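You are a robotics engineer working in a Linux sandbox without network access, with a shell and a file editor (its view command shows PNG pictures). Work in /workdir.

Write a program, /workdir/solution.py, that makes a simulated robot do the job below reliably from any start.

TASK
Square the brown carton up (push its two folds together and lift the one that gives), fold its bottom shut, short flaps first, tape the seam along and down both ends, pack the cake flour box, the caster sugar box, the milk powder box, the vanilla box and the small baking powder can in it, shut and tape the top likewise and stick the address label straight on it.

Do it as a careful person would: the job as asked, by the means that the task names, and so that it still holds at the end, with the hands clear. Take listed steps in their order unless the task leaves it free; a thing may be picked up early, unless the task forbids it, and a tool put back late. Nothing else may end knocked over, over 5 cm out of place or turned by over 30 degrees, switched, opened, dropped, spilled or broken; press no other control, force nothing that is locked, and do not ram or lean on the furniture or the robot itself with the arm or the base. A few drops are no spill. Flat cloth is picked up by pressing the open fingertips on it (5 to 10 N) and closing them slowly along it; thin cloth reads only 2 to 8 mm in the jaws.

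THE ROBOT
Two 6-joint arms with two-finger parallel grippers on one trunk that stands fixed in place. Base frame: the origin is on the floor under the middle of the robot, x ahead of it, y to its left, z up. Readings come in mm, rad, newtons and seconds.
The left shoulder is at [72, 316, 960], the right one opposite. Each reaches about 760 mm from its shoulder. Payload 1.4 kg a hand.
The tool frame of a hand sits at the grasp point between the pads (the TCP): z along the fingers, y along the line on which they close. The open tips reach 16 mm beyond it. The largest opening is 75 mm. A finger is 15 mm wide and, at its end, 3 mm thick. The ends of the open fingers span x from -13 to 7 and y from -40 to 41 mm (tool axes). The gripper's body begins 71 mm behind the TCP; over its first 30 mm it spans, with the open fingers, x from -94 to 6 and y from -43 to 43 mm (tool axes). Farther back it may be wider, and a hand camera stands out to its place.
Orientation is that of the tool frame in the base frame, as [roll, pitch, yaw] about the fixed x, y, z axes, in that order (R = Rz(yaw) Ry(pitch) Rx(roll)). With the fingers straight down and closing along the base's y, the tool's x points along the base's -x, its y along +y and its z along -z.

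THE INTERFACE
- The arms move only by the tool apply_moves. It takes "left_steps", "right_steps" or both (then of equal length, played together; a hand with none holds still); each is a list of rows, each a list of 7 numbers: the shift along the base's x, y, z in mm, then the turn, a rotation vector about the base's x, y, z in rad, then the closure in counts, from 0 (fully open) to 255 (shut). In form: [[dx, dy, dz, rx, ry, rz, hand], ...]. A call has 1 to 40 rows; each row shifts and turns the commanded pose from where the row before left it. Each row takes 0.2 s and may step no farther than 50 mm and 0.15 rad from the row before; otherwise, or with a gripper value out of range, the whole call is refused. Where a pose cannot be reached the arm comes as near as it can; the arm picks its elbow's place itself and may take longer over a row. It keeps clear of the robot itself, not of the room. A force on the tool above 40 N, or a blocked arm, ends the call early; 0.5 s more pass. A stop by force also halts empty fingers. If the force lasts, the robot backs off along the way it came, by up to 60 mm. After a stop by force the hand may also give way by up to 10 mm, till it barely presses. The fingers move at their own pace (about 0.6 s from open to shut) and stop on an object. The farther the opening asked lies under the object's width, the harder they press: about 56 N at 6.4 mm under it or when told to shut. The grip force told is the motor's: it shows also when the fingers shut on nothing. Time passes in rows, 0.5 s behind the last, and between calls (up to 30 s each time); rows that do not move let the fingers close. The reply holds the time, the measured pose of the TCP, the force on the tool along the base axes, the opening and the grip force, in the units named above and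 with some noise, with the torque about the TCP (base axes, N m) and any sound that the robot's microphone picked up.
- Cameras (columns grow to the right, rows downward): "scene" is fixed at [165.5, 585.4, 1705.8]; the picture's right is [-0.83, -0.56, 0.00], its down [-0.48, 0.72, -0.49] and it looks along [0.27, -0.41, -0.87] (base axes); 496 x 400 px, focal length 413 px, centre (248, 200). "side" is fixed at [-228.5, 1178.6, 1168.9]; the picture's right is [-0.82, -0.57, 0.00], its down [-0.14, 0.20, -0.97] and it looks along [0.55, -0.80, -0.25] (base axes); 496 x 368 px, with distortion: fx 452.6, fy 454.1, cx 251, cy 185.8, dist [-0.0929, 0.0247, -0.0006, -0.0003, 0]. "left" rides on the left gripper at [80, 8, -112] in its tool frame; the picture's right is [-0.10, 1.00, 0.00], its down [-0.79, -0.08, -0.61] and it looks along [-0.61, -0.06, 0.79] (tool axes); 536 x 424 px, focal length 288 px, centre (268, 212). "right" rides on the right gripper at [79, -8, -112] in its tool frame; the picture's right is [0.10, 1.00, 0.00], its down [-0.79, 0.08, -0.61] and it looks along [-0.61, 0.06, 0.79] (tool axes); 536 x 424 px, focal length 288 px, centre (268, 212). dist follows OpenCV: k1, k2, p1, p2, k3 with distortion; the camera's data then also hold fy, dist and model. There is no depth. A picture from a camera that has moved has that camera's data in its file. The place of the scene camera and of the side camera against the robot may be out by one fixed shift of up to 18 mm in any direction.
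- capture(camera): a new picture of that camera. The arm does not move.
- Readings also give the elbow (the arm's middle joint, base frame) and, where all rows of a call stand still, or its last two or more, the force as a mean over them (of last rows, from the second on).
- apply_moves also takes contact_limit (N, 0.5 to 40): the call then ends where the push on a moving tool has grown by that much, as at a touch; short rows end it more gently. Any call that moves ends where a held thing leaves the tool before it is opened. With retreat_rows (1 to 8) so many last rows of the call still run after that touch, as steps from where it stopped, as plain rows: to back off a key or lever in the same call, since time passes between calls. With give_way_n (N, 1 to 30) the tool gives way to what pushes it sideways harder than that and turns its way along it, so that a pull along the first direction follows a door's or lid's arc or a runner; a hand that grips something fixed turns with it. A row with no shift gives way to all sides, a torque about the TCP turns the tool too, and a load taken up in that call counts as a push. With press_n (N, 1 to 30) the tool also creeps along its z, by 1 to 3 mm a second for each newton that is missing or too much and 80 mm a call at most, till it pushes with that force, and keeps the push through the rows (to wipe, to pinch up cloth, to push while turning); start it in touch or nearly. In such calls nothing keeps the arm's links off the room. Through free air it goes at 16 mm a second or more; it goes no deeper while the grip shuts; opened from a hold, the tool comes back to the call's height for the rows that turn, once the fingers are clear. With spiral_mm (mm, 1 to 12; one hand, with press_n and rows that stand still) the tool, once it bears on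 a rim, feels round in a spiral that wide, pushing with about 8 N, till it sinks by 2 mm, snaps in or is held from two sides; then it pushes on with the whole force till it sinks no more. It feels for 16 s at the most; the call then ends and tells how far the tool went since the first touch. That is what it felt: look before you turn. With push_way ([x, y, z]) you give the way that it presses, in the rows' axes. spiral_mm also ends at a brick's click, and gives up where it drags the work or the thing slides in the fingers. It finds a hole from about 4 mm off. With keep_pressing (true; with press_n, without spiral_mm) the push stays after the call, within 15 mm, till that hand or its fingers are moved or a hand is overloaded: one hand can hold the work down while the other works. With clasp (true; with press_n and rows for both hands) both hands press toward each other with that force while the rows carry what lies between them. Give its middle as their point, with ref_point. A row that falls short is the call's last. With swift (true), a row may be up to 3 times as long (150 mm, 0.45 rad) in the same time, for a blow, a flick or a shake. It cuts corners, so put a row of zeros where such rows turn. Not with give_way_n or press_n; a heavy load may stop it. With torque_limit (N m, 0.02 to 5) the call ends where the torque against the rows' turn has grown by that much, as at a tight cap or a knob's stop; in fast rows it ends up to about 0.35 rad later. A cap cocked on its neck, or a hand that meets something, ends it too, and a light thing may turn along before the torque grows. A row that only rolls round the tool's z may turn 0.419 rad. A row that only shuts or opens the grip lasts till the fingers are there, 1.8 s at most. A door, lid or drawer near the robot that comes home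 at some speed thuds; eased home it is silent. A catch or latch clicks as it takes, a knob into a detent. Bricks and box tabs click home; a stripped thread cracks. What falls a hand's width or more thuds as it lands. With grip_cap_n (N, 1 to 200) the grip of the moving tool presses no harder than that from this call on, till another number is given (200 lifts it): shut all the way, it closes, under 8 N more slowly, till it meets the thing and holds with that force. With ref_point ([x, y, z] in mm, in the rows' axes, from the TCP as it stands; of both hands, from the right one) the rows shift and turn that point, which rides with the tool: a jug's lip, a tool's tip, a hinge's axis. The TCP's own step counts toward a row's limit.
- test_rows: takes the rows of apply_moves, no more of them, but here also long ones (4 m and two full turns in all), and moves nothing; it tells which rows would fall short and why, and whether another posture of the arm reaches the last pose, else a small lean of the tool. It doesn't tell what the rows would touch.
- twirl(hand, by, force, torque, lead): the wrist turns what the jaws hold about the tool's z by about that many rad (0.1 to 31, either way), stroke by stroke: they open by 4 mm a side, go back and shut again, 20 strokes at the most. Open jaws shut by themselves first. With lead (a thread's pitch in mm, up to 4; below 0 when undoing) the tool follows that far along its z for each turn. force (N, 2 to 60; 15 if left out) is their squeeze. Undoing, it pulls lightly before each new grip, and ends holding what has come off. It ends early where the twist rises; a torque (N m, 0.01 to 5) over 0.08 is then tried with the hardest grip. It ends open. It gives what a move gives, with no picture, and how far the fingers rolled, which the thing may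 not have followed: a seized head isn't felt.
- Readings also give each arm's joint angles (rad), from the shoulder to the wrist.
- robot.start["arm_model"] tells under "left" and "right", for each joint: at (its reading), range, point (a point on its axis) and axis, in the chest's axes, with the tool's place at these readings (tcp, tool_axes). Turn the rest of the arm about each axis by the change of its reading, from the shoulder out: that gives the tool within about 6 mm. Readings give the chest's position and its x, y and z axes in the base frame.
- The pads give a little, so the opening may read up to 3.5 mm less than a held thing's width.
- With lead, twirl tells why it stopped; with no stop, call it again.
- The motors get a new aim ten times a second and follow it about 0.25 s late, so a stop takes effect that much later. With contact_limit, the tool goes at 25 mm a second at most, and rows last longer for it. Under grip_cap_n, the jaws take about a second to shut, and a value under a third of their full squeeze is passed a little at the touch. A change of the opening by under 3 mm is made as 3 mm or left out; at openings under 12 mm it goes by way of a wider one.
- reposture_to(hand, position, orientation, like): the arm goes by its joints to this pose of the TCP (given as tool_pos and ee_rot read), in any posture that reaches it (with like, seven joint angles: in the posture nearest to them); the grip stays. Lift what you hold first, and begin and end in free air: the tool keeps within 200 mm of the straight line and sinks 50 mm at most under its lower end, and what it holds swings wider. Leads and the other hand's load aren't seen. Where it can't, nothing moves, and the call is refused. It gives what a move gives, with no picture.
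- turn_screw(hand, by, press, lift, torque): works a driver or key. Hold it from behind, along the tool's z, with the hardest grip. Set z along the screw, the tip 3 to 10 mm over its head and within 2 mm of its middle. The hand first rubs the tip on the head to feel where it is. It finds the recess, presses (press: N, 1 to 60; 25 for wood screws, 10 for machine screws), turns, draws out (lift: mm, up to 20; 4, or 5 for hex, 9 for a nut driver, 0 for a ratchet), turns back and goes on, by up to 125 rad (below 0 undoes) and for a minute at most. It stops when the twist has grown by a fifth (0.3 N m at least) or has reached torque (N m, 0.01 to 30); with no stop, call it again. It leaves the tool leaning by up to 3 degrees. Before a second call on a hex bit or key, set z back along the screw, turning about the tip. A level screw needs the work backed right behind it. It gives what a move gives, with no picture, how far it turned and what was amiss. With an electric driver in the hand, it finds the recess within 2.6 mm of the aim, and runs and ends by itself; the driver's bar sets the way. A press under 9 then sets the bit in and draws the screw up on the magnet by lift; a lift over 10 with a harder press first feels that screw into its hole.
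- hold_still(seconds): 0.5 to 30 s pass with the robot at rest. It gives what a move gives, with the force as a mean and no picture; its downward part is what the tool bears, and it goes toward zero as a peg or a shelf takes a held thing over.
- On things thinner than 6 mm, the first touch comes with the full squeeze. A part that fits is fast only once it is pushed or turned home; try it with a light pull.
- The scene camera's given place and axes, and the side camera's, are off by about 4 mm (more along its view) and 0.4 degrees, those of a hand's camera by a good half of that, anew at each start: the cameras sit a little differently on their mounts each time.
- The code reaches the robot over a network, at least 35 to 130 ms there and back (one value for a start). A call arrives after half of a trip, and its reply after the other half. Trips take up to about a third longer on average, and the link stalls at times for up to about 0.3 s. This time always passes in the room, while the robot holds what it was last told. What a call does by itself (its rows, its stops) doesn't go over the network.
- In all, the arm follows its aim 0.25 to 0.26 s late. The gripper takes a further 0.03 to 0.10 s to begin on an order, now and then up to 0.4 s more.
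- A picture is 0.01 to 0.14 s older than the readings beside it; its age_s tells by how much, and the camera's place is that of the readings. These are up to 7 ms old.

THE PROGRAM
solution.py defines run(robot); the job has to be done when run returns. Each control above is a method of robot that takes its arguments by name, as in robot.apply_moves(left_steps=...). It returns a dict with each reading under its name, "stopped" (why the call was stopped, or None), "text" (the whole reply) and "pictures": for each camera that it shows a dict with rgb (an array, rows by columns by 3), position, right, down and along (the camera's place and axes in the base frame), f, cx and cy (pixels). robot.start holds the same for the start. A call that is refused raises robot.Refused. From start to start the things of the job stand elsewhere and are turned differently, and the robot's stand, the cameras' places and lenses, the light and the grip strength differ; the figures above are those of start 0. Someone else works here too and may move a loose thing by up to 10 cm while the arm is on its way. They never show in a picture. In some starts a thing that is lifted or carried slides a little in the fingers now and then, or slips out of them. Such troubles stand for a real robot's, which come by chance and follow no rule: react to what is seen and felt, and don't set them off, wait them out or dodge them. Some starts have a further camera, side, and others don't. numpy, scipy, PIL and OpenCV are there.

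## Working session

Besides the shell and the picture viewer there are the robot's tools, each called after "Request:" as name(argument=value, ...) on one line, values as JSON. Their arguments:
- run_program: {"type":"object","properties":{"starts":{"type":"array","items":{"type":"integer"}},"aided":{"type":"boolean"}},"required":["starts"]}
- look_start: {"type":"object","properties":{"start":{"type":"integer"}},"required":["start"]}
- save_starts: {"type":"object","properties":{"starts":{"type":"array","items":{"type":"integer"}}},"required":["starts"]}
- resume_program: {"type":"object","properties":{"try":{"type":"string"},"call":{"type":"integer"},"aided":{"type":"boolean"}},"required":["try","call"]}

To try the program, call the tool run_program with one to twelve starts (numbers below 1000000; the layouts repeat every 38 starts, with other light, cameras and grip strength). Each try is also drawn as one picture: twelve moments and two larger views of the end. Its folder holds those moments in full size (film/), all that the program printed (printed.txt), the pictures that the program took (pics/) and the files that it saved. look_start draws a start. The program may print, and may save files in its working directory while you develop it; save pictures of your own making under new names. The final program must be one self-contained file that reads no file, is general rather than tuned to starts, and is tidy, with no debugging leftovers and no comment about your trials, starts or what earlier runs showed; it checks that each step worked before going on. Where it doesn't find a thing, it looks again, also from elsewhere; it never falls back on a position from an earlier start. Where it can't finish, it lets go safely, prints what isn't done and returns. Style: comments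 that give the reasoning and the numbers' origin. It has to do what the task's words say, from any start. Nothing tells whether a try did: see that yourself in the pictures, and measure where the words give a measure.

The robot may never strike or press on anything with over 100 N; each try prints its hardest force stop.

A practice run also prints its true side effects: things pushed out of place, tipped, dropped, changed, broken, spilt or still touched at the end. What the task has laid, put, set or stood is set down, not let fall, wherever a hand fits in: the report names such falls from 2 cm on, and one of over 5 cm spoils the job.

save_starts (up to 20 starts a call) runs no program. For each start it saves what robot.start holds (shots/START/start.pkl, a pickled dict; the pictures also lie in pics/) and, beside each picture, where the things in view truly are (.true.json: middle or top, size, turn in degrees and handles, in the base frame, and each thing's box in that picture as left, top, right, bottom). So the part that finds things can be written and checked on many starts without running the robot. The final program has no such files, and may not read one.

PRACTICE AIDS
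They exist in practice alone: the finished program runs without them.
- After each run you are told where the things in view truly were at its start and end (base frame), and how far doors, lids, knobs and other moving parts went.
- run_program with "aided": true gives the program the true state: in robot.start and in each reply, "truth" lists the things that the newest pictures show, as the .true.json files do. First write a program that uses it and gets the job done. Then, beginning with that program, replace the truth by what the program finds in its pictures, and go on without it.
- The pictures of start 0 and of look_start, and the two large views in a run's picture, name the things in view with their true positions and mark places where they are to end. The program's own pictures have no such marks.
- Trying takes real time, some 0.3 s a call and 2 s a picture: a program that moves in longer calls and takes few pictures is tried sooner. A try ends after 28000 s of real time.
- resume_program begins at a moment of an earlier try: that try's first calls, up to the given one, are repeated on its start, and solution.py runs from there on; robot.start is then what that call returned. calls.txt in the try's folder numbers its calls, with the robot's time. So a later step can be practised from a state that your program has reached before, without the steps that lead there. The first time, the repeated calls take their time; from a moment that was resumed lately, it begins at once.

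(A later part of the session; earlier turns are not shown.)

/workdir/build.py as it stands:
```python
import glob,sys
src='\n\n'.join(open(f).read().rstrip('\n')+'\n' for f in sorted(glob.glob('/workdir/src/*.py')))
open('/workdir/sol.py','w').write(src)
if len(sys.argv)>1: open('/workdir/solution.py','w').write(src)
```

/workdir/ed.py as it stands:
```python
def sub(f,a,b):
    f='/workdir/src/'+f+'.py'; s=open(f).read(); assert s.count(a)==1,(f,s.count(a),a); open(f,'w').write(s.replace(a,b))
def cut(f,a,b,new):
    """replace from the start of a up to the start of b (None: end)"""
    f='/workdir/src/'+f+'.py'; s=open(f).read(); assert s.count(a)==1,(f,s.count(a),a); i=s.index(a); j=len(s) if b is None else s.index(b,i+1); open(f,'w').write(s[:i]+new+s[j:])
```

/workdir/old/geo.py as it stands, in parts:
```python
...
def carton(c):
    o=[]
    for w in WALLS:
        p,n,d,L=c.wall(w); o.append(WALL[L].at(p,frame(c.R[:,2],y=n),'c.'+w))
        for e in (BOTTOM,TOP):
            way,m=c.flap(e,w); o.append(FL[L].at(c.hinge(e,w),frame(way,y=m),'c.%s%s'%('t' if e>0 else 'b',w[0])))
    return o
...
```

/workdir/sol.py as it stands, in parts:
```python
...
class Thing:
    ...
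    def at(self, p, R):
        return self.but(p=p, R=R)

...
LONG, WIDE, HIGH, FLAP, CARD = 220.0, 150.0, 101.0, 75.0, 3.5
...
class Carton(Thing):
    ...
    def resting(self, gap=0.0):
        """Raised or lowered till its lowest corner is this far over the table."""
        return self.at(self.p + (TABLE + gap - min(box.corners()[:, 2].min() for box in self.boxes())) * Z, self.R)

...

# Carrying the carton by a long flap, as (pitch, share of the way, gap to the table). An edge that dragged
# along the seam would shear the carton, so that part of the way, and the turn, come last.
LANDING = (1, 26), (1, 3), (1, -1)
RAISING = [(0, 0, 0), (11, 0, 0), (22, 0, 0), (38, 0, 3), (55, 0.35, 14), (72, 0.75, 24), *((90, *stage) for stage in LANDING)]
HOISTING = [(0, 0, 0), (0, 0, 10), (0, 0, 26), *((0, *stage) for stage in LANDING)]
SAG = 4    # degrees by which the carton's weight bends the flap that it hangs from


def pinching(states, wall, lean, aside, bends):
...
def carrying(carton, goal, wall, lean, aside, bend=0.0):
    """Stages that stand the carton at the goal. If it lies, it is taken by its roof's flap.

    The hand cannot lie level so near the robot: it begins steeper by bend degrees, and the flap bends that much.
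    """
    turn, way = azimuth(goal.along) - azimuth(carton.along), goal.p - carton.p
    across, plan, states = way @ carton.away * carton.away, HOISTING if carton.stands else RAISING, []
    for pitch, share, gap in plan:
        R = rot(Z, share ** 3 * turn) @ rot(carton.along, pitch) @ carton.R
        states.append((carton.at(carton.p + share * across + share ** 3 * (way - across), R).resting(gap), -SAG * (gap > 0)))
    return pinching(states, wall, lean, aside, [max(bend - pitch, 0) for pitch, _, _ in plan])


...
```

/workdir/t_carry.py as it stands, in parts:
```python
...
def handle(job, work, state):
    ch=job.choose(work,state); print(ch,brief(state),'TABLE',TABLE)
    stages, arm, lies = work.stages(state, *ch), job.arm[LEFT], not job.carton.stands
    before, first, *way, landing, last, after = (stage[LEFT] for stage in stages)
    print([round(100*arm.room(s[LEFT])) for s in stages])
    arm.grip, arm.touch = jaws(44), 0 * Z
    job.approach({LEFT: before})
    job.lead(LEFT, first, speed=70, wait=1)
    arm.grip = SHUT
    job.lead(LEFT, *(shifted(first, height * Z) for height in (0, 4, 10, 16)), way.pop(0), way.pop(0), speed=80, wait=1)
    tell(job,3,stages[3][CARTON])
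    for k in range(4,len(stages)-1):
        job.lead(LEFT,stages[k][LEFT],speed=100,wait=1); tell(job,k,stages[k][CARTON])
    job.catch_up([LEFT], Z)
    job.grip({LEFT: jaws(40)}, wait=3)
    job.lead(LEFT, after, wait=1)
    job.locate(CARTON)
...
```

```bash
cd /workdir && cp -r src old/src_105 && python3 - <<'E'
from ed import *
sub('h_erect','''# Carrying the carton by a long flap, as (pitch, share of the way, gap to the table). An edge that dragged
# along the seam would shear the carton, so that part of the way, and the turn, come last.
LANDING = (1, 26), (1, 3), (1, -1)
RAISING = [(0, 0, 0), (11, 0, 0), (22, 0, 0), (38, 0, 3), (55, 0.35, 14), (72, 0.75, 24), *((90, *stage) for stage in LANDING)]
HOISTING = [(0, 0, 0), (0, 0, 10), (0, 0, 26), *((0, *stage) for stage in LANDING)]
''','''# Carrying the carton by a long flap, as (pitch, share of the way, gap to the table). An edge that dragged
# along the seam would shear the carton, so that part of the way, and the turn, come when it is highest.
# Picked up lying, it hangs up to 8 degrees and 25 mm lower than it is led. It is therefore carried aslant,
# where the wrist reaches higher, is set on its front edge, and is rolled upright about that.
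RAISING = [(0, 0, 0), (11, 0, 0), (22, 0, 0), (38, 0, 8), (55, 0.35, 36), (74, 0.7, 50), (76, 1, 50), (76, 1, 28), (83, 1, 17),
           (90, 1, 3), (90, 1, -1)]
HOISTING = [(0, 0, 0), (0, 0, 10), (0, 0, 26), (0, 1, 26), (0, 1, 3), (0, 1, -1)]
''')
sub('h_erect','''        states.append((carton.at(carton.p + share * across + share ** 3 * (way - across), R).resting(gap), -SAG * (gap > 0)))
''','''        p = carton.p + share * across + share ** 3 * (way - across + (HIGH / 2 + FLAP) * R[:, 2])
        states.append((carton.at(p, R).resting(gap), -SAG * (gap > 0)))
''')
E
python3 build.py; sed -i 's/^    job.catch_up(\[LEFT\], Z)/    job.note(CARTON, stages[-1][CARTON].resting()); job.catch_up([LEFT], Z)/' t_carry.py; cp t_carry.py solution.py
```

```text
(no output)
```

Request:
resume_program(try="111_start289", call=86, aided=true)

```text
start 289: the program ran to its end; ended at 217 s after 48 calls; force stops 0; side effects: none; picture: runs/113_start289/film.png
truly, at the start (base frame, mm): brown carton middle [450.0, 188.0, 742.0], turned -90.0 degrees; cake flour box middle [605.0, 475.0, 764.0], turned -90.0 degrees; brown carton inside top [406.0, 188.0, 818.0], turned -90.0 degrees; caster sugar box middle [520.0, 475.0, 761.0], turned -90.0 degrees; milk powder box middle [443.0, 520.0, 759.0], turned -90.0 degrees; vanilla box middle [375.0, 515.0, 758.0], turned -90.0 degrees; small baking powder can middle [410.0, 417.0, 764.0], turned -90.0 degrees; address label middle [437.0, -339.0, 823.0], turned -87.0 degrees; brown carton back bottom flap middle [362.0, 38.0, 751.0], turned to 0.0 degrees (shut 90.0, open 0.0); brown carton back wall middle [451.0, 38.0, 751.0], turned to 178.0 degrees (shut 90.0, open 0.0); brown carton front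 bottom flap middle [361.0, 187.0, 742.0], turned to 0.0 degrees (shut 90.0, open 0.0); brown carton left bottom flap middle [365.0, 223.0, 748.0], turned to 0.0 degrees (shut 90.0, open 0.0); brown carton back top flap middle [540.0, 38.0, 751.0], turned to 0.0 degrees (shut 90.0, open 0.0); brown carton left wall middle [450.0, 223.0, 748.0], turned to 2.0 degrees (shut 90.0, open 0.0); red tape gun middle [519.0, -188.0, 777.0], turned 3.0 degrees; brown carton front top flap middle [539.0, 188.0, 742.0], turned to 0.0 degrees (shut 90.0, open 0.0)
truly, at the end (base frame, mm): brown carton middle [357.0, 54.0, 866.0], turned -60.0 degrees; cake flour box middle [605.0, 475.0, 764.0], turned -90.0 degrees; brown carton inside top [423.0, 92.0, 911.0], turned -60.0 degrees; caster sugar box middle [520.0, 475.0, 761.0], turned -90.0 degrees; milk powder box middle [443.0, 520.0, 759.0], turned -90.0 degrees; vanilla box middle [375.0, 515.0, 758.0], turned -90.0 degrees; small baking powder can middle [410.0, 417.0, 764.0], turned -90.0 degrees; address label middle [437.0, -339.0, 823.0], turned -87.0 degrees; brown carton front bottom flap middle [357.0, 54.0, 955.0], turned to 0.1 degrees (shut 90.0, open 0.0); brown carton left bottom flap middle [373.0, 177.0, 951.0], turned to 1.1 degrees (shut 90.0, open 0.0); brown carton right bottom flap middle [485.0, -16.0, 951.0], turned to 0.0 degrees (shut 90.0, open 0.0); brown carton left wall middle [373.0, 177.0, 866.0], turned to 80.2 degrees (shut 90.0, open 0.0); brown carton back bottom flap middle [505.0, 110.0, 955.0], turned to -6.8 degrees (shut 90.0, open 0.0); brown carton right wall middle [485.0, -16.0, 866.0], turned to 80.2 degrees (shut 90.0, open 0.0); brown carton back wall middle [501.0, 108.0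, 866.0], turned to 99.8 degrees (shut 90.0, open 0.0); brown carton front top flap middle [358.0, 54.0, 778.0], turned to 1.8 degrees (shut 90.0, open 0.0)
truly, parts that move: brown carton back bottom flap turns from 90 (shut) to 0 (open) degrees: 0 at the start, -18.1 to 0.7 on the way, -6.8 at the end; brown carton back wall turns from 90 (shut) to 0 (open) degrees: 178 at the start, 87.6 to 178 on the way, 99.8 at the end; brown carton front bottom flap turns from 90 (shut) to 0 (open) degrees: 0 at the start, 0 to 0.1 on the way, 0.1 at the end; brown carton left bottom flap turns from 90 (shut) to 0 (open) degrees: 0 at the start, 0 to 1.1 on the way, 1.1 at the end; brown carton back top flap turns from 90 (shut) to 0 (open) degrees: 0 at the start, -0.1 to 0 on the way, -0.1 at the end; brown carton left wall turns from 90 (shut) to 0 (open) degrees: 2 at the start, 2 to 92.4 on the way, 80.2 at the end; brown carton front top flap turns from 90 (shut) to 0 (open) degrees: 0 at the start, 0 to 1.8 on the way, 1.8 at the end; brown carton right bottom flap turns from 90 (shut) to 0 (open) degrees: 0 at the start, 0 to 0 on the way, 0 at the end
```

```bash
cd /workdir && cat runs/113_start289/log.txt
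```

```text
(('far', 34, -55, 40),) (430,60,866) az120 sk90 0,0,0,0 TABLE 740.0
[9, 19, 35, 51, 71, 77, 31, 20, 34, 23, 10, 23, 73]
3 pitch 19 roll 0.7 gap -4 sk 90 flap -18.1 res 0.6 e [ 4.8 -1.8  8.7] [-0.9 -1.9 -0.3]
4 pitch 34 roll 2.1 gap -1 sk 90 flap -10.9 res 0.6 e [-3.   1.3 -4.2] [-0.   1.1 -0. ]
5 pitch 49 roll 2.8 gap 22 sk 90 flap -10.9 res 0.5 e [-1.9  1.2 -3.3] [-0.2  0.9  0.2]
6 pitch 67 roll 3.3 gap 29 sk 90 flap -10.9 res 0.6 e [-1.1  0.1 -1.8] [-0.1  0.2 -0.1]
7 pitch 69 roll 3.5 gap 28 sk 90 flap -11.0 res 0.7 e [-1.9 -0.1 -1.8] [ 0.3  0.5 -0.7]
8 pitch 69 roll 3.9 gap 3 sk 88 flap -11.4 res 0.7 e [ 0.   0.1 -4.3] [0.7 0.6 0.3]
9 pitch 76 roll 2.1 gap 0 sk 87 flap -9.2 res 0.6 e [6.4 4.4 4.7] [-0.3 -1.5  0.7]
10 pitch 88 roll 1.2 gap 1 sk 81 flap -5.3 res 0.5 e [11.   2.4 10.3] [-1.2 -2.2  0.6]
11 pitch 90 roll 1.2 gap 1 sk 80 flap -0.4 res 0.6 e [ 2.1 -3.8  8.9] [-1.5 -1.  -0.3]
#133 handle:16 carton (425,76,868) az120 sk80 -1,-0,1,-8 m0.58/2v 2s d(5,2,1) r(1,0,1.0) sk-0 -2,-0,1,-1
-- standing it up cpu 11s == ck4 call 134 t217
```

```bash
cd /workdir && python3 - <<'E'
from ed import *
sub('h_erect','(way - across + (HIGH / 2 + FLAP) * R[:, 2])','(way - across + (HIGH + 2 * FLAP) * R[:, 2])')
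E
python3 build.py; cp t_carry.py solution.py
```

```text
(no output)
```

Request:
resume_program(try="111_start289", call=86, aided=true)

```text
start 289: the program ran to its end; ended at 217 s after 48 calls; force stops 0; side effects: none; picture: runs/114_start289/film.png
truly, at the start (base frame, mm): brown carton middle [450.0, 188.0, 742.0], turned -90.0 degrees; cake flour box middle [605.0, 475.0, 764.0], turned -90.0 degrees; brown carton inside top [406.0, 188.0, 818.0], turned -90.0 degrees; caster sugar box middle [520.0, 475.0, 761.0], turned -90.0 degrees; milk powder box middle [443.0, 520.0, 759.0], turned -90.0 degrees; vanilla box middle [375.0, 515.0, 758.0], turned -90.0 degrees; small baking powder can middle [410.0, 417.0, 764.0], turned -90.0 degrees; address label middle [437.0, -339.0, 823.0], turned -87.0 degrees; brown carton back bottom flap middle [362.0, 38.0, 751.0], turned to 0.0 degrees (shut 90.0, open 0.0); brown carton back wall middle [451.0, 38.0, 751.0], turned to 178.0 degrees (shut 90.0, open 0.0); brown carton front bottom flap middle [361.0, 187.0, 742.0], turned to 0.0 degrees (shut 90.0, open 0.0); brown carton left bottom flap middle [365.0, 223.0, 748.0], turned to 0.0 degrees (shut 90.0, open 0.0); brown carton back top flap middle [540.0, 38.0, 751.0], turned to 0.0 degrees (shut 90.0, open 0.0); brown carton left wall middle [450.0, 223.0, 748.0], turned to 2.0 degrees (shut 90.0, open 0.0); red tape gun middle [519.0, -188.0, 777.0], turned 3.0 degrees; brown carton front top flap middle [539.0, 188.0, 742.0], turned to 0.0 degrees (shut 90.0, open 0.0)
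truly, at the end (base frame, mm): brown carton middle [366.0, 36.0, 866.0], turned -60.0 degrees; cake flour box middle [605.0, 475.0, 764.0], turned -90.0 degrees; brown carton inside top [433.0, 75.0, 911.0], turned -60.0 degrees; caster sugar box middle [520.0, 475.0, 761.0], turned -90.0 degrees; milk powder box middle [443.0, 520.0, 759.0], turned -90.0 degrees; vanilla box middle [375.0, 515.0, 758.0], turned -90.0 degrees; small baking powder can middle [410.0, 417.0, 764.0], turned -90.0 degrees; address label middle [437.0, -339.0, 823.0], turned -87.0 degrees; brown carton front bottom flap middle [366.0, 36.0, 955.0], turned to 0.1 degrees (shut 90.0, open 0.0); brown carton left bottom flap middle [377.0, 170.0, 951.0], turned to 1.1 degrees (shut 90.0, open 0.0); brown carton right bottom flap middle [490.0, -23.0, 951.0], turned to 0.0 degrees (shut 90.0, open 0.0); brown carton left wall middle [377.0, 170.0, 866.0], turned to 88.6 degrees (shut 90.0, open 0.0); brown carton back bottom flap middle [504.0, 113.0, 955.0], turned to -5.9 degrees (shut 90.0, open 0.0); brown carton right wall middle [490.0, -23.0, 866.0], turned to 88.6 degrees (shut 90.0, open 0.0); brown carton back wall middle [501.0, 111.0, 866.0], turned to 91.4 degrees (shut 90.0, open 0.0); brown carton left top flap middle [377.0, 170.0, 782.0], turned to 0.0 degrees (shut 90.0, open 0.0)
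truly, parts that move: brown carton back bottom flap turns from 90 (shut) to 0 (open) degrees: 0 at the start, -18.1 to 1.6 on the way, -5.9 at the end; brown carton back wall turns from 90 (shut) to 0 (open) degrees: 178 at the start, 87.6 to 178 on the way, 91.4 at the end; brown carton front bottom flap turns from 90 (shut) to 0 (open) degrees: 0 at the start, 0 to 0.1 on the way, 0.1 at the end; brown carton left bottom flap turns from 90 (shut) to 0 (open) degrees: 0 at the start, 0 to 1.1 on the way, 1.1 at the end; brown carton back top flap turns from 90 (shut) to 0 (open) degrees: 0 at the start, -0.4 to 0.1 on the way, 0.1 at the end; brown carton left wall turns from 90 (shut) to 0 (open) degrees: 2 at the start, 2 to 92.4 on the way, 88.6 at the end; brown carton front top flap turns from 90 (shut) to 0 (open) degrees: 0 at the start, 0 to 0 on the way, 0 at the end; brown carton right bottom flap turns from 90 (shut) to 0 (open) degrees: 0 at the start, 0 to 0 on the way, 0 at the end
```

```bash
cd /workdir && cat runs/114_start289/log.txt
```

```text
(('far', 34, -55, 40),) (430,60,866) az120 sk90 0,0,0,0 TABLE 740.0
[9, 19, 35, 51, 71, 77, 39, 30, 44, 30, 10, 23, 73]
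3 pitch 19 roll 0.7 gap -4 sk 90 flap -18.1 res 0.6 e [ 4.8 -1.8  8.7] [-0.9 -1.9 -0.3]
4 pitch 34 roll 2.3 gap -2 sk 90 flap -11.0 res 0.5 e [-2.9  1.3 -4.1] [0.1 1.2 0. ]
5 pitch 49 roll 0.0 gap 23 sk 90 flap -11.0 res 0.3 e [-1.6  1.  -2.7] [-0.2  1.   0.2]
6 pitch 67 roll 0.1 gap 30 sk 90 flap -11.0 res 0.6 e [-0.9  0.1 -2.1] [ 0.   0.2 -0.2]
7 pitch 69 roll 1.0 gap 26 sk 90 flap -11.0 res 0.3 e [-3.9  0.5 -3.3] [ 0.9  0.5 -0.5]
8 pitch 68 roll 0.6 gap 3 sk 88 flap -11.5 res 0.6 e [-1.8 -0.8 -5.2] [ 0.8  0.6 -0.1]
9 pitch 77 roll -0.2 gap 1 sk 88 flap -8.6 res 0.7 e [3.8 4.1 4.1] [ 0.3 -0.9  0.4]
10 pitch 90 roll -0.4 gap 1 sk 88 flap -2.7 res 0.7 e [5.  5.9 5.9] [ 0.4 -1.4  0.3]
11 pitch 90 roll 0.0 gap 1 sk 89 flap 0.3 res 0.3 e [-0.4  0.8  9.6] [-0.3 -0.8 -0.5]
#133 handle:16 carton (429,67,868) az120 sk89 -2,0,-0,-7 m0.60/2v 2s d(5,1,1) r(1,1,0.7) sk-0 -3,0,-0,-1
-- standing it up cpu 11s == ck4 call 134 t217
```

```bash
cd /workdir && grep -n 'drag_flat\|flat_press\|skew < 8\|find_lying\|carry(' src/*.py && cat src/i_shut.py | sed -n 1,200p && cat src/k_move.py | sed -n 1,75p
```

```text
src/h_erect.py:67:    along, flat = carton.along, carton.skew < 8
src/h_erect.py:138:        if job.carton.skew < 8 and not job.suits(OPENING_UP, job.carton):
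src/h_erect.py:139:            drag_flat(job, OPENING_UP)
src/h_erect.py:155:    require(is_square(find_lying(job, 92)), "the carton sprang back out of square")
src/h_erect.py:162:def find_lying(job, skew):
src/h_erect.py:240:def carry(job, works, later):
src/h_erect.py:251:def flat_press(carton, hand, tilt, out, offset, height):
src/h_erect.py:258:    return Work(lambda carton, out, offset, tilt: [{hand: flat_press(state, hand, tilt, out, offset, height) for hand in SIDE}
src/h_erect.py:263:def drag_flat(job, works):
src/h_erect.py:287:        return {hand: (*flat_press(state, hand, tilt, out, offset, height), drag - force * Z) for hand in SIDE}
src/h_erect.py:291:    job.approach({hand: flat_press(carton, hand, tilt, out, offset, 40) for hand in SIDE})
src/h_erect.py:298:    find_lying(job, carton.skew)
src/k_move.py:128:                carry(job, works, later)
src/z_run.py:9:    job.attempt("square the carton up", lambda: square_up(job), lambda: find_lying(job, job.carton.skew),
src/z_run.py:15:    job.attempt("stand the carton up", lambda: carry(job, [], shutting(job)),
# ----------------------------------------------------------------------------------------------
# Folding an end shut. Each flap is creased beyond its place and held, since it springs back.
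# ----------------------------------------------------------------------------------------------
SHORT_TILTS = {LEFT: (22, 10, 34), RIGHT: (26, 36, 46)}
FLAT_ENOUGH = 84    # a long flap jams against the side of a short one that stands up more than this


def backstop(carton, hand, tilt, gap):
    """The fingertip on its end wall, just under the crease."""
    return short_flap_push(carton, hand, 0, tilt, gap, -14)


def short_flap_work(hand):
    def stages(carton, tilt):
        before = short_flap_push(carton, hand, min(carton.flaps[UP, hand], 0), tilt, 20, 61)
        pushes = [short_flap_push(carton, hand, angle, tilt) for angle in (45, 90, 120, 160)]
        return [{hand: pose} for pose in (before, backstop(carton, hand, tilt, 15), *pushes)]

    return Work(stages, SHORT_TILTS[hand])


SHORT_FLAP = {hand: short_flap_work(hand) for hand in SIDE}


def ready_for_short_flaps(job):
    arrange(job, SHORT_FLAP.values(), shutting(job))
    for arm in job.arm.values():
        arm.grip, arm.touch = SHUT, TIP
    return job.carton, {hand: job.choose(SHORT_FLAP[hand])[0] for hand in SIDE}


def bend_short_flap(job, hand):
    """A fresh crease takes 3 N, and less than 1 N slides the carton: the other hand backs it.

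    The flap is pushed down a little as well, or the two pushes would tip the carton.
    """
    (carton, tilts), other = ready_for_short_flaps(job), OTHER[hand]
    first, inward = carton.flaps[UP, hand], -SIDE[hand] * carton.along
    # Far out, the push is lightest on the empty carton; from a splayed flap the fingertip would slip there.
    out = 50 if job.packed else 61

    def stage(angle, gap=0.0, force=0.0):
        return {hand: (*short_flap_push(carton, hand, angle, tilts[hand], gap, out), force * (inward - 0.25 * Z)),
                other: (*backstop(carton, other, tilts[other], gap), -0.9 * force * inward)}

    job.approach({either: pose[:2] for either, pose in stage(first, 24).items()})
    job.lead_both(stage(first, -2), speed=70, wait=1)
    angles = first + vec(0.035, 0.07, 0.19, 0.33, 0.53, 0.76, 1) * (92 - first)
    job.lead_both(*(stage(angle, -2, force) for angle, force in zip(angles, (2, 4.5, 5, 5, 3.5, 1.5, 0))), speed=50, wait=5)
    job.lead_both(stage(60), stage(35, 6), stage(25, 30), speed=90)
    job.locate(CARTON, carton.folded(**{hand: 42}))
    require(bent(job.carton, hand), "the flap did not keep its crease")


def bent(carton, hand):
    return carton.flaps[UP, hand] > 15


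def fold_short_flaps(job, deep):
    """Once both are bent they are pushed on together, so that the pushes cancel."""
    carton, tilts = ready_for_short_flaps(job)

    def stage(angles, gap=0.0):
        return {hand: short_flap_push(carton, hand, angle, tilts[hand], gap)
                for hand, angle in zip(SIDE, np.broadcast_to(angles, 2))}

    first = [carton.flaps[UP, hand] for hand in SIDE]
    job.approach(stage(first, 22))
    job.lead_both(*map(stage, np.linspace(first, [deep, deep], 8)), speed=90, wait=2)
    job.pause(CREEP)
    rest = 0.55 * deep
    job.lead_both(*map(stage, np.linspace(deep, rest - 10, 5)[1:]), stage(rest - 10, 30), speed=90)
    carton = job.locate(CARTON, carton.folded(left=rest, right=rest))
    require(min(carton.flaps[UP, hand] for hand in SIDE) > 35, "a short flap is not folded")


def end_pinch(carton, wall, angle):
    """The left jaws round a long flap's end: turned about the seam, they bend it without pushing the carton."""
    return flap_pinch(carton, wall, angle, 76 if wall == NEAR else 79, 98, 55)


# The far flap cannot go as far as the near one, for the hand would meet that.
CREASED_TO = {NEAR: (74, 70, 66), FAR: (54, 50, 46)}


def creasing(wall):
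    def stages(carton, most):
        first = carton.flaps[UP, wall]
        return [{LEFT: backed(end_pinch(carton, wall, angle), by)}
                for angle, by in ((first, 50), (first, 0), (0.6 * most, 50), (0.5 * most, 0), (most, 0))]

    return Work(stages, CREASED_TO[wall])


CREASE = {wall: creasing(wall) for wall in (NEAR, FAR)}


def short_flap_hold(carton, twist, lean, height):
    """The right hand's sloping side across both short flaps, out of the near flap's way."""
    return sole_down(carton.top + 31 * carton.away + height * Z, rot(Z, twist) @ carton.away, lean)


HOLD_SHORT_FLAPS = Work(lambda carton, lean, twist: [{RIGHT: short_flap_hold(carton, twist, lean, up)} for up in (-6, 80)],
                        (10, 15), (88, 80, 96))


def crease(job, wall):
    flaps = job.carton.flaps
    # Over the goods the short flaps cannot be creased enough to stay down: the right hand holds them.
    hold = max(flaps[UP, NEAR], flaps[UP, FAR]) < 20 and min(flaps[UP, hand] for hand in SIDE) < FLAT_ENOUGH
    arrange(job, [CREASE[wall]] + [HOLD_SHORT_FLAPS] * int(hold), [CREASE[FAR], FLATTEN, *TAPING])
    carton, arm, (most,) = job.carton, job.arm[LEFT], job.choose(CREASE[wall])
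    first, rest = carton.flaps[UP, wall], 0.58 * most
    goals = {LEFT: backed(end_pinch(carton, wall, first), 48)}
    if hold:
        lean, twist = job.choose(HOLD_SHORT_FLAPS)
        job.arm[RIGHT].grip, job.arm[RIGHT].touch = SHUT, SOLE
        job.approach({RIGHT: short_flap_hold(carton, twist, lean, 62)})
        job.lead(RIGHT, short_flap_hold(carton, twist, lean, 35), (*short_flap_hold(carton, twist, lean, -6), -4 * Z),
                 speed=60, wait=1)
        job.note(CARTON, carton.folded(left=90, right=90))
        goals[RIGHT] = job.arm[RIGHT].aim
    arm.grip, arm.touch = jaws(32), 0 * Z
    job.approach(goals, still=(RIGHT,))
    job.lead(LEFT, end_pinch(carton, wall, first), speed=70, wait=1)
    job.grip({LEFT: SHUT}, wait=5)
    require(1 < arm.width < 6, "the fingers missed the flap")
    # Pressing down with 5 N keeps the carton on the table.
    angles = np.linspace(first, most, 9)
    job.lead(LEFT, *((*end_pinch(carton, wall, angle), -5 * Z) for angle in angles[:5]), speed=60, wait=int(hold))
    if hold:
        job.lead(RIGHT, (*short_flap_hold(carton, twist, lean, 10), 0 * Z), short_flap_hold(carton, twist, lean, 80), speed=100)
        job.travel({RIGHT: PARKED[RIGHT]})
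    job.lead(LEFT, *(end_pinch(carton, wall, angle) for angle in angles[5:]), speed=60, wait=1)
    job.pause(CREEP / 2)
    job.lead(LEFT, end_pinch(carton, wall, (most + rest) / 2), (*end_pinch(carton, wall, rest), 0 * Z), speed=70)
    job.grip({LEFT: jaws(30)}, wait=3)
    job.lead(LEFT, backed(end_pinch(carton, wall, rest), 50))
    job.locate(CARTON, job.carton.folded(**{wall: 0.5 * most}))
    require(creased(job.carton, wall), "the flap did not keep its crease")


def creased(carton, wall):
    """Pressed from above, two flaps that both stand steeper than some 30 degrees lock under the hand."""
    return carton.flaps[UP, wall] > (33 if wall == NEAR else 16)


def long_flap_press(carton, twist, height, aside=0.0, dip=0.0):
    """The left hand's sloping side across the edges of both long flaps, its far end dipped by so many degrees."""
    middle = carton.top + 55 * carton.along + aside * carton.away + height * Z
    return with_point(middle, rot(carton.along, dip) @ sole_down(middle, rot(Z, twist) @ carton.away, 15)[1], SOLE)


DIP, MET = 22, 56    # dipped so far, the hand meets the near flap when the far one is at this angle
FLATTEN = Work(lambda carton, twist: [{LEFT: long_flap_press(carton, twist, *place)}
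                                      for place in ((100, 12, DIP), (46, -20, DIP), (0,), (75,))], (15, 5, 25))


def flatten(job):
    """Press both long flaps right down, so that they spring back no farther than the jaws can span.

    Under a level hand the edges of steep flaps stick, and the carton slides or tips. So the hand is dipped and follows the
    far edge's arc; then it follows the near edge's, while the far one slides down its slope.
    """
    arrange(job, [FLATTEN], TAPING)
    carton, arm, (twist,) = job.carton, job.arm[LEFT], job.choose(FLATTEN)
    near, far = carton.flaps[UP, NEAR], carton.flaps[UP, FAR]

    def stage(angles, dip, force, above=0.0):
        aside, slope = FLAP * (sind(angles[0]) - sind(62) + max(sind(MET) - sind(angles[1]), 0)), sind(dip) / cosd(dip)
        height = max(FLAP * cosd(angle) + slope * (s * FLAP * (1 - sind(angle)) - aside) for s, angle in zip((-1, 1), angles))
        # The sloping side is hollow by 10 mm.
        return *long_flap_press(carton, twist, height - 10 + above, aside, dip), -force * Z

    arm.grip, arm.touch = SHUT, SOLE
    job.approach({LEFT: stage((near, far), DIP, 0, 28)[:2]})
    job.lead(LEFT, stage((near, far), DIP, 1), speed=40, wait=1)
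    job.lead(LEFT, stage((near, (far + MET) / 2), DIP, 5), stage((near, MET), DIP, 5), stage((62, 66), 15, 10),
             (*long_flap_press(carton, twist, 0), -13 * Z), speed=25, wait=1)
    job.pause(CREEP)
    short = arm.point(SOLE)[2] - carton.top[2]
    job.lead(LEFT, *((*long_flap_press(carton, twist, height), -force * Z) for height, force in ((25, 3), (45, 0), (75, 0))),
             speed=70)
    require(short < 20, "the long flaps stuck under the hand")
    job.locate(CARTON, carton.folded(near=50, far=50, left=88, right=88))


def shutting(job):
    """All that is done to an end, for which one place is best."""
    return [*SHORT_FLAP.values(), *CREASE.values(), FLATTEN, *TAPING] + [HOLD_SHORT_FLAPS] * bool(job.packed)


def fold_shut(job, deep):
    """Short flaps first, bent in to deep degrees, then the long ones."""
    for hand in SIDE:
        job.attempt("bend a short flap", lambda: bend_short_flap(job, hand), done=lambda: bent(job.carton, hand))
    job.attempt("fold the short flaps", lambda: fold_short_flaps(job, deep))
    # The near flap comes up once more, in case folding the far one has pushed it back.
    for wall in (NEAR, FAR, NEAR):
        if not creased(job.carton, wall):
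# ----------------------------------------------------------------------------------------------
# Moving the erect carton with two fingertips: sliding it, turning it round, and turning it over.
# ----------------------------------------------------------------------------------------------
# The very end of a finger slides on card with next to no friction. Its outer side holds, as long as the wall's
# normal is 1.3 times nearer to the closing direction than to the fingers'. These turns do, for a normal along x.
POKE_TURNS = [rot(X, swing) @ rot(Y, lean) @ frame(-Z, y=X) @ rot(Z, roll + half)
              for lean, rolls in ((33, (-22, 0, 22)), (24, (-50, -25, 0, 25, 50)), (15, (-66, -45, 45, 66)))
              for roll, half, swing in product(rolls, (0, 180), range(-75, 76, 15))]


def poke(p, normal, R):
    """The fingers' end is centred on p, so that it rolls from corner to corner and does not drag the wall along."""
    return with_point(p - ((TIP_CORNERS - TIP) @ (normal @ R)).min() * normal, R)


def pokes(job, hand, spots):
    """The smoothest run of poses that keeps a fingertip on the spots (point, normal, carton), for as many as can be reached."""
    fixed, layers, total, last = job.room.boxes(but=(CARTON,)), [], None, None
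    for p, normal, carton in spots:
        options, boxes, to_wall = [], fixed + carton.boxes(), rot(Z, azimuth(normal))
        for pose in (poke(p, normal, to_wall @ R) for R in POKE_TURNS):
            q, room = joints_for(hand, *pose, job.arm[hand].offset)
            if room > 0.1 and (last is None or np.linalg.norm(last - q * JOINT_LEVER, axis=1).min() < 260):
                # The farther from the touch, the more room is asked for.
                balls = arm_balls(hand, q, 0)
                far = np.linalg.norm(balls[:, :3] - p, axis=1)
                gap = gaps((balls + np.outer(np.clip(0.12 * far - 3, 0, 14), (0, 0, 0, 1)))[far > 26], boxes).min()
                if gap > 0 and job.arm[hand].room(shifted(pose, 22 * normal)) > 0.02:
                    options.append((pose, q * JOINT_LEVER, 60 * max(0, 0.4 - room) + 6 * max(0, 4 - gap)))
        if not options:
            break
        poses, postures, costs = zip(*options)
        sums = np.zeros((len(poses), 1)) if last is None else total + (cdist(postures, last) / 20) ** 2
        total, last = sums.min(1) + costs, np.array(postures)
        layers.append((poses, sums.argmin(1)))
    way, k = [], layers and total.argmin()
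    for poses, before in reversed(layers):
        way.insert(0, poses[k])
        k = before[k]
    return way


def clasping(job, states, wall, height, asides):
    """Take the carton through these states between the right fingertip on a wall and the left one opposite.

    They lie so far over the walls' middles and, anticlockwise, aside of them. Returns for how many states the arms' reach
    lasts, and the function that does it. A squeeze of 8 N holds 5 N; the table's friction on the full carton is some 2 N.
    """
    def spot(state, name, aside):
        middle, normal, _, _ = state.wall(name)
        return middle + CARD * normal + aside * cross(Z, normal) + height * Z, normal, state

    spots = {hand: [spot(state, name, aside) for state in states]
             for hand, name, aside in zip(SIDE, (OPPOSITE[wall], wall), asides)}
    ways = {hand: pokes(job, hand, spots[hand]) for hand in SIDE}
    count = min(map(len, ways.values()))

    def stage(k, gap, squeeze=0.0):
        return {hand: (*shifted(ways[hand][k], gap * spots[hand][k][1]), -squeeze * spots[hand][k][1]) for hand in SIDE}

    def act():
        for arm in job.arm.values():
            arm.grip, arm.touch = SHUT, TIP
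        job.approach({hand: pose[:2] for hand, pose in stage(0, 20).items()})
        job.lead_both(stage(0, -4), speed=40, wait=1)
        job.lead_both(*(stage(k, -4, 8) for k in range(count)), speed=60, wait=2)
        job.lead_both(stage(count - 1, 0), stage(count - 1, 22), speed=50)
        job.locate(CARTON, states[count - 1])

    return count, act


def on_the_way(carton, goal, turn):
    shares = np.linspace(0, 1, int(abs(turn) / 16) + 3)
    return [carton.put(*(carton.p + share * (goal.p - carton.p))[:2], azimuth(carton.along) + share * turn) for share in shares]
```

```bash
cd /workdir && sed -n 75,260p src/k_move.py
```

```text
    return [carton.put(*(carton.p + share * (goal.p - carton.p))[:2], azimuth(carton.along) + share * turn) for share in shares]


def slide_carton(job, goal):
    """Clasp it by the middles of its end walls; where flaps overhang them, by its long walls, or beside or under the flaps."""
    states, plans = on_the_way(job.carton, goal, azimuth(goal.along) - azimuth(job.carton.along)), []
    for wall, height, aside in ((RIGHT, 5, 0), (NEAR, 10, 0), (RIGHT, 10, 56), (NEAR, 10, 60), (RIGHT, -30, 0)):
        plans.append(clasping(job, states, wall, height, (aside, -aside)))
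        if plans[-1][0] == len(states):
            break
    count, act = max(plans, key=lambda plan: plan[0])
    require(count > 1, "the fingers cannot get at the carton's walls")
    act()


def turning_stroke(job, goal, most):
    """Clasp two opposite walls and turn the carton anticlockwise; 6 mm off their middles the squeeze itself helps."""
    carton, plans = job.carton, []
    for wall in WALLS:
        # The right fingertip can follow its wall from the side near the robot round to the far side.
        start = azimuth(carton.wall(wall)[1])
        turn = min(most, -35 - start)
        if start > -168 and turn > 5:
            states = on_the_way(carton, goal, turn)
            count, act = clasping(job, states, wall, 20, (6, 6))
            plans.append((turn * (count - 1) / (len(states) - 1), act))
    turn, act = max(plans, key=lambda plan: plan[0], default=(0, None))
    require(turn > 5, "the fingers cannot get at the carton's walls")
    act()


def turn_round(job, goal):
    """Turn the carton anticlockwise till it stands as the goal does, with its ends swapped."""
    def missing():
        return (azimuth(goal.along) + 180 - azimuth(job.carton.along) + 45) % 360 - 45

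    for _ in range(6):
        if missing() < 9:
            return job.note(CARTON, job.carton.ends_swapped())
        job.attempt("turn the carton round", lambda: turning_stroke(job, goal, missing()), done=lambda: missing() < 9)
    raise Trouble("could not turn the carton round")


def arrange(job, works, later=(), headings=HEADINGS):
    """See to it that the carton stands square, where these works can be done, and if it can be the later ones too."""
    for _ in range(3):
        carton = job.carton
        if not job.suits(works, carton):
            goal = job.standing_place(works, later, carton, headings)
            elsewhere = distance(goal.pose, carton.pose) > 10
            if elsewhere and carton.firm:
                slide_carton(job, goal)
            elif elsewhere:
                carry(job, works, later)
        # Pushed at its ends, a carton that is more than 7 degrees out of square folds up.
        if not job.carton.firm and abs(job.carton.skew - 90) > 5:
            handle(job, SHEAR, job.carton)


def pivot_of(carton):
    """Where the carton is to hang: 41 mm from its middle toward the open end, which is 30 mm beyond its centre of gravity.

    Bottom up, it has to begin tipping while it still rests on the table, else it breaks loose late and swings wildly.
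    For that the pivot lies 20 mm aside: the carton's 1.2 N then outdo the fingertips' friction of about 15 N mm.
    """
    return carton.p - 41 * carton.taped[0] * (carton.R[:, 2] + 0.49 * carton.stands * carton.away)


def pivot_stages(carton, tilts, places):
    """The fingertips on the end walls, at each (away from the pivot, height over the table, gap)."""
    under = pivot_of(carton) * [1, 1, 0] + TABLE * Z
    return [{hand: end_clasp(hand, under + away * carton.away + height * Z, carton.along, gap, tilt)
             for hand, tilt in zip(SIDE, tilts)} for away, height, gap in places]


# Its corners lie up to 137 mm from the pivot. It hangs 30 degrees short of upright, and is rolled the rest on the table.
HANGING = 152
ROLLING_OFF = ((-55, HANGING), (-52, 142), (-20, 124), (0, 97))
CLASP_TILTS = ((20, 34), (20, 45), (34, 34), (10, 45))
CLASP = Work(lambda carton, tilts: pivot_stages(carton.but(taped=(UP,)), tilts, ((0, 80, 24), (15, HANGING, 0))), CLASP_TILTS)
UNCLASP = Work(lambda carton, tilts: pivot_stages(carton, tilts, ((*ROLLING_OFF[0], 0), (*ROLLING_OFF[-1], 24))), CLASP_TILTS)


def rolled(carton, angle):
    """With its taped end turned so far away from the robot, from straight up."""
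    R = rot(carton.along, angle) @ np.column_stack([carton.along, -carton.away, Z])
    carton = (carton if UP in carton.taped else carton.faces_swapped()).at(carton.p, R).resting()
    return carton.faces_swapped() if angle == 180 else carton


def find_rolled(job):
    """Upright and bottom up, the carton has the same outline; the tape on top tells them apart."""
    carton = job.locate(CARTON, job.carton, *(rolled(job.carton, angle) for angle in (180, 90, -90)))
    if carton.stands:
        seam = rolled(carton, 0).top + np.outer(range(-90, 91, 15), carton.along)
        bottom_up = tape_on(job.pictures(carton.p + 20 * Z, SIDE), seam, carton.away, Z).mean() > 0.6
        if bottom_up != (UP in carton.taped):
            job.locate(CARTON, rolled(carton, 0 if bottom_up else 180))


def turn_over(job):
    """Lifted by two fingertips, the carton tips over between them by itself, whether it stands bottom up or lies on a side."""
    arrange(job, [CLASP])
    carton = job.carton
    goal = job.standing_place([UNCLASP], [*OPENING, *packing(job, SLOTS)], rolled(carton, 180), range(100, 131, 5))
    (tilts,) = job.choose(Work(lambda state, tilts: CLASP.stages(state, tilts) + UNCLASP.stages(goal, tilts), CLASP_TILTS))
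    # From its side it hangs straight, so it is set down with no more roll than the way it came asks for.
    way = 1 if carton.stands else 0.4 * np.sign(carton.R[:, 2] @ carton.away)
    low = pivot_of(carton)[2] - TABLE

    def stage(state, away, height, gap=-3.0, squeeze=5.0):
        poses, = pivot_stages(state, tilts, [(way * away, height, gap)])
        return {hand: (*pose, squeeze * (0.12 * Z - SIDE[hand] * state.along)) for hand, pose in poses.items()}

    for arm in job.arm.values():
        arm.grip, arm.touch = SHUT, TIP
    job.approach({hand: pose[:2] for hand, pose in stage(carton, 0, low, 24).items()})
    job.lead_both(stage(carton, 0, low, -5, 0), speed=40, wait=1)
    job.lead_both(stage(carton, 0, low), speed=40, wait=2)
    job.lead_both(stage(carton, 15, low + 12), stage(carton, 15, 115), speed=30)
    # Slowly while its corners pass under the pivot, for little damps the swing.
    job.lead_both(stage(carton, 15, HANGING), speed=10, wait=4)
    job.note(CARTON, goal)
    job.lead_both(stage(goal, *ROLLING_OFF[0]), speed=40, wait=3)
    job.lead_both(*(stage(goal, *place) for place in ROLLING_OFF[1:]), speed=25, wait=2)
    job.lead_both(*(stage(goal, *ROLLING_OFF[-1], gap, 0) for gap in (0, 25)), speed=50)
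    find_rolled(job)
    require(UP not in job.carton.taped, "the carton did not tip over")
```

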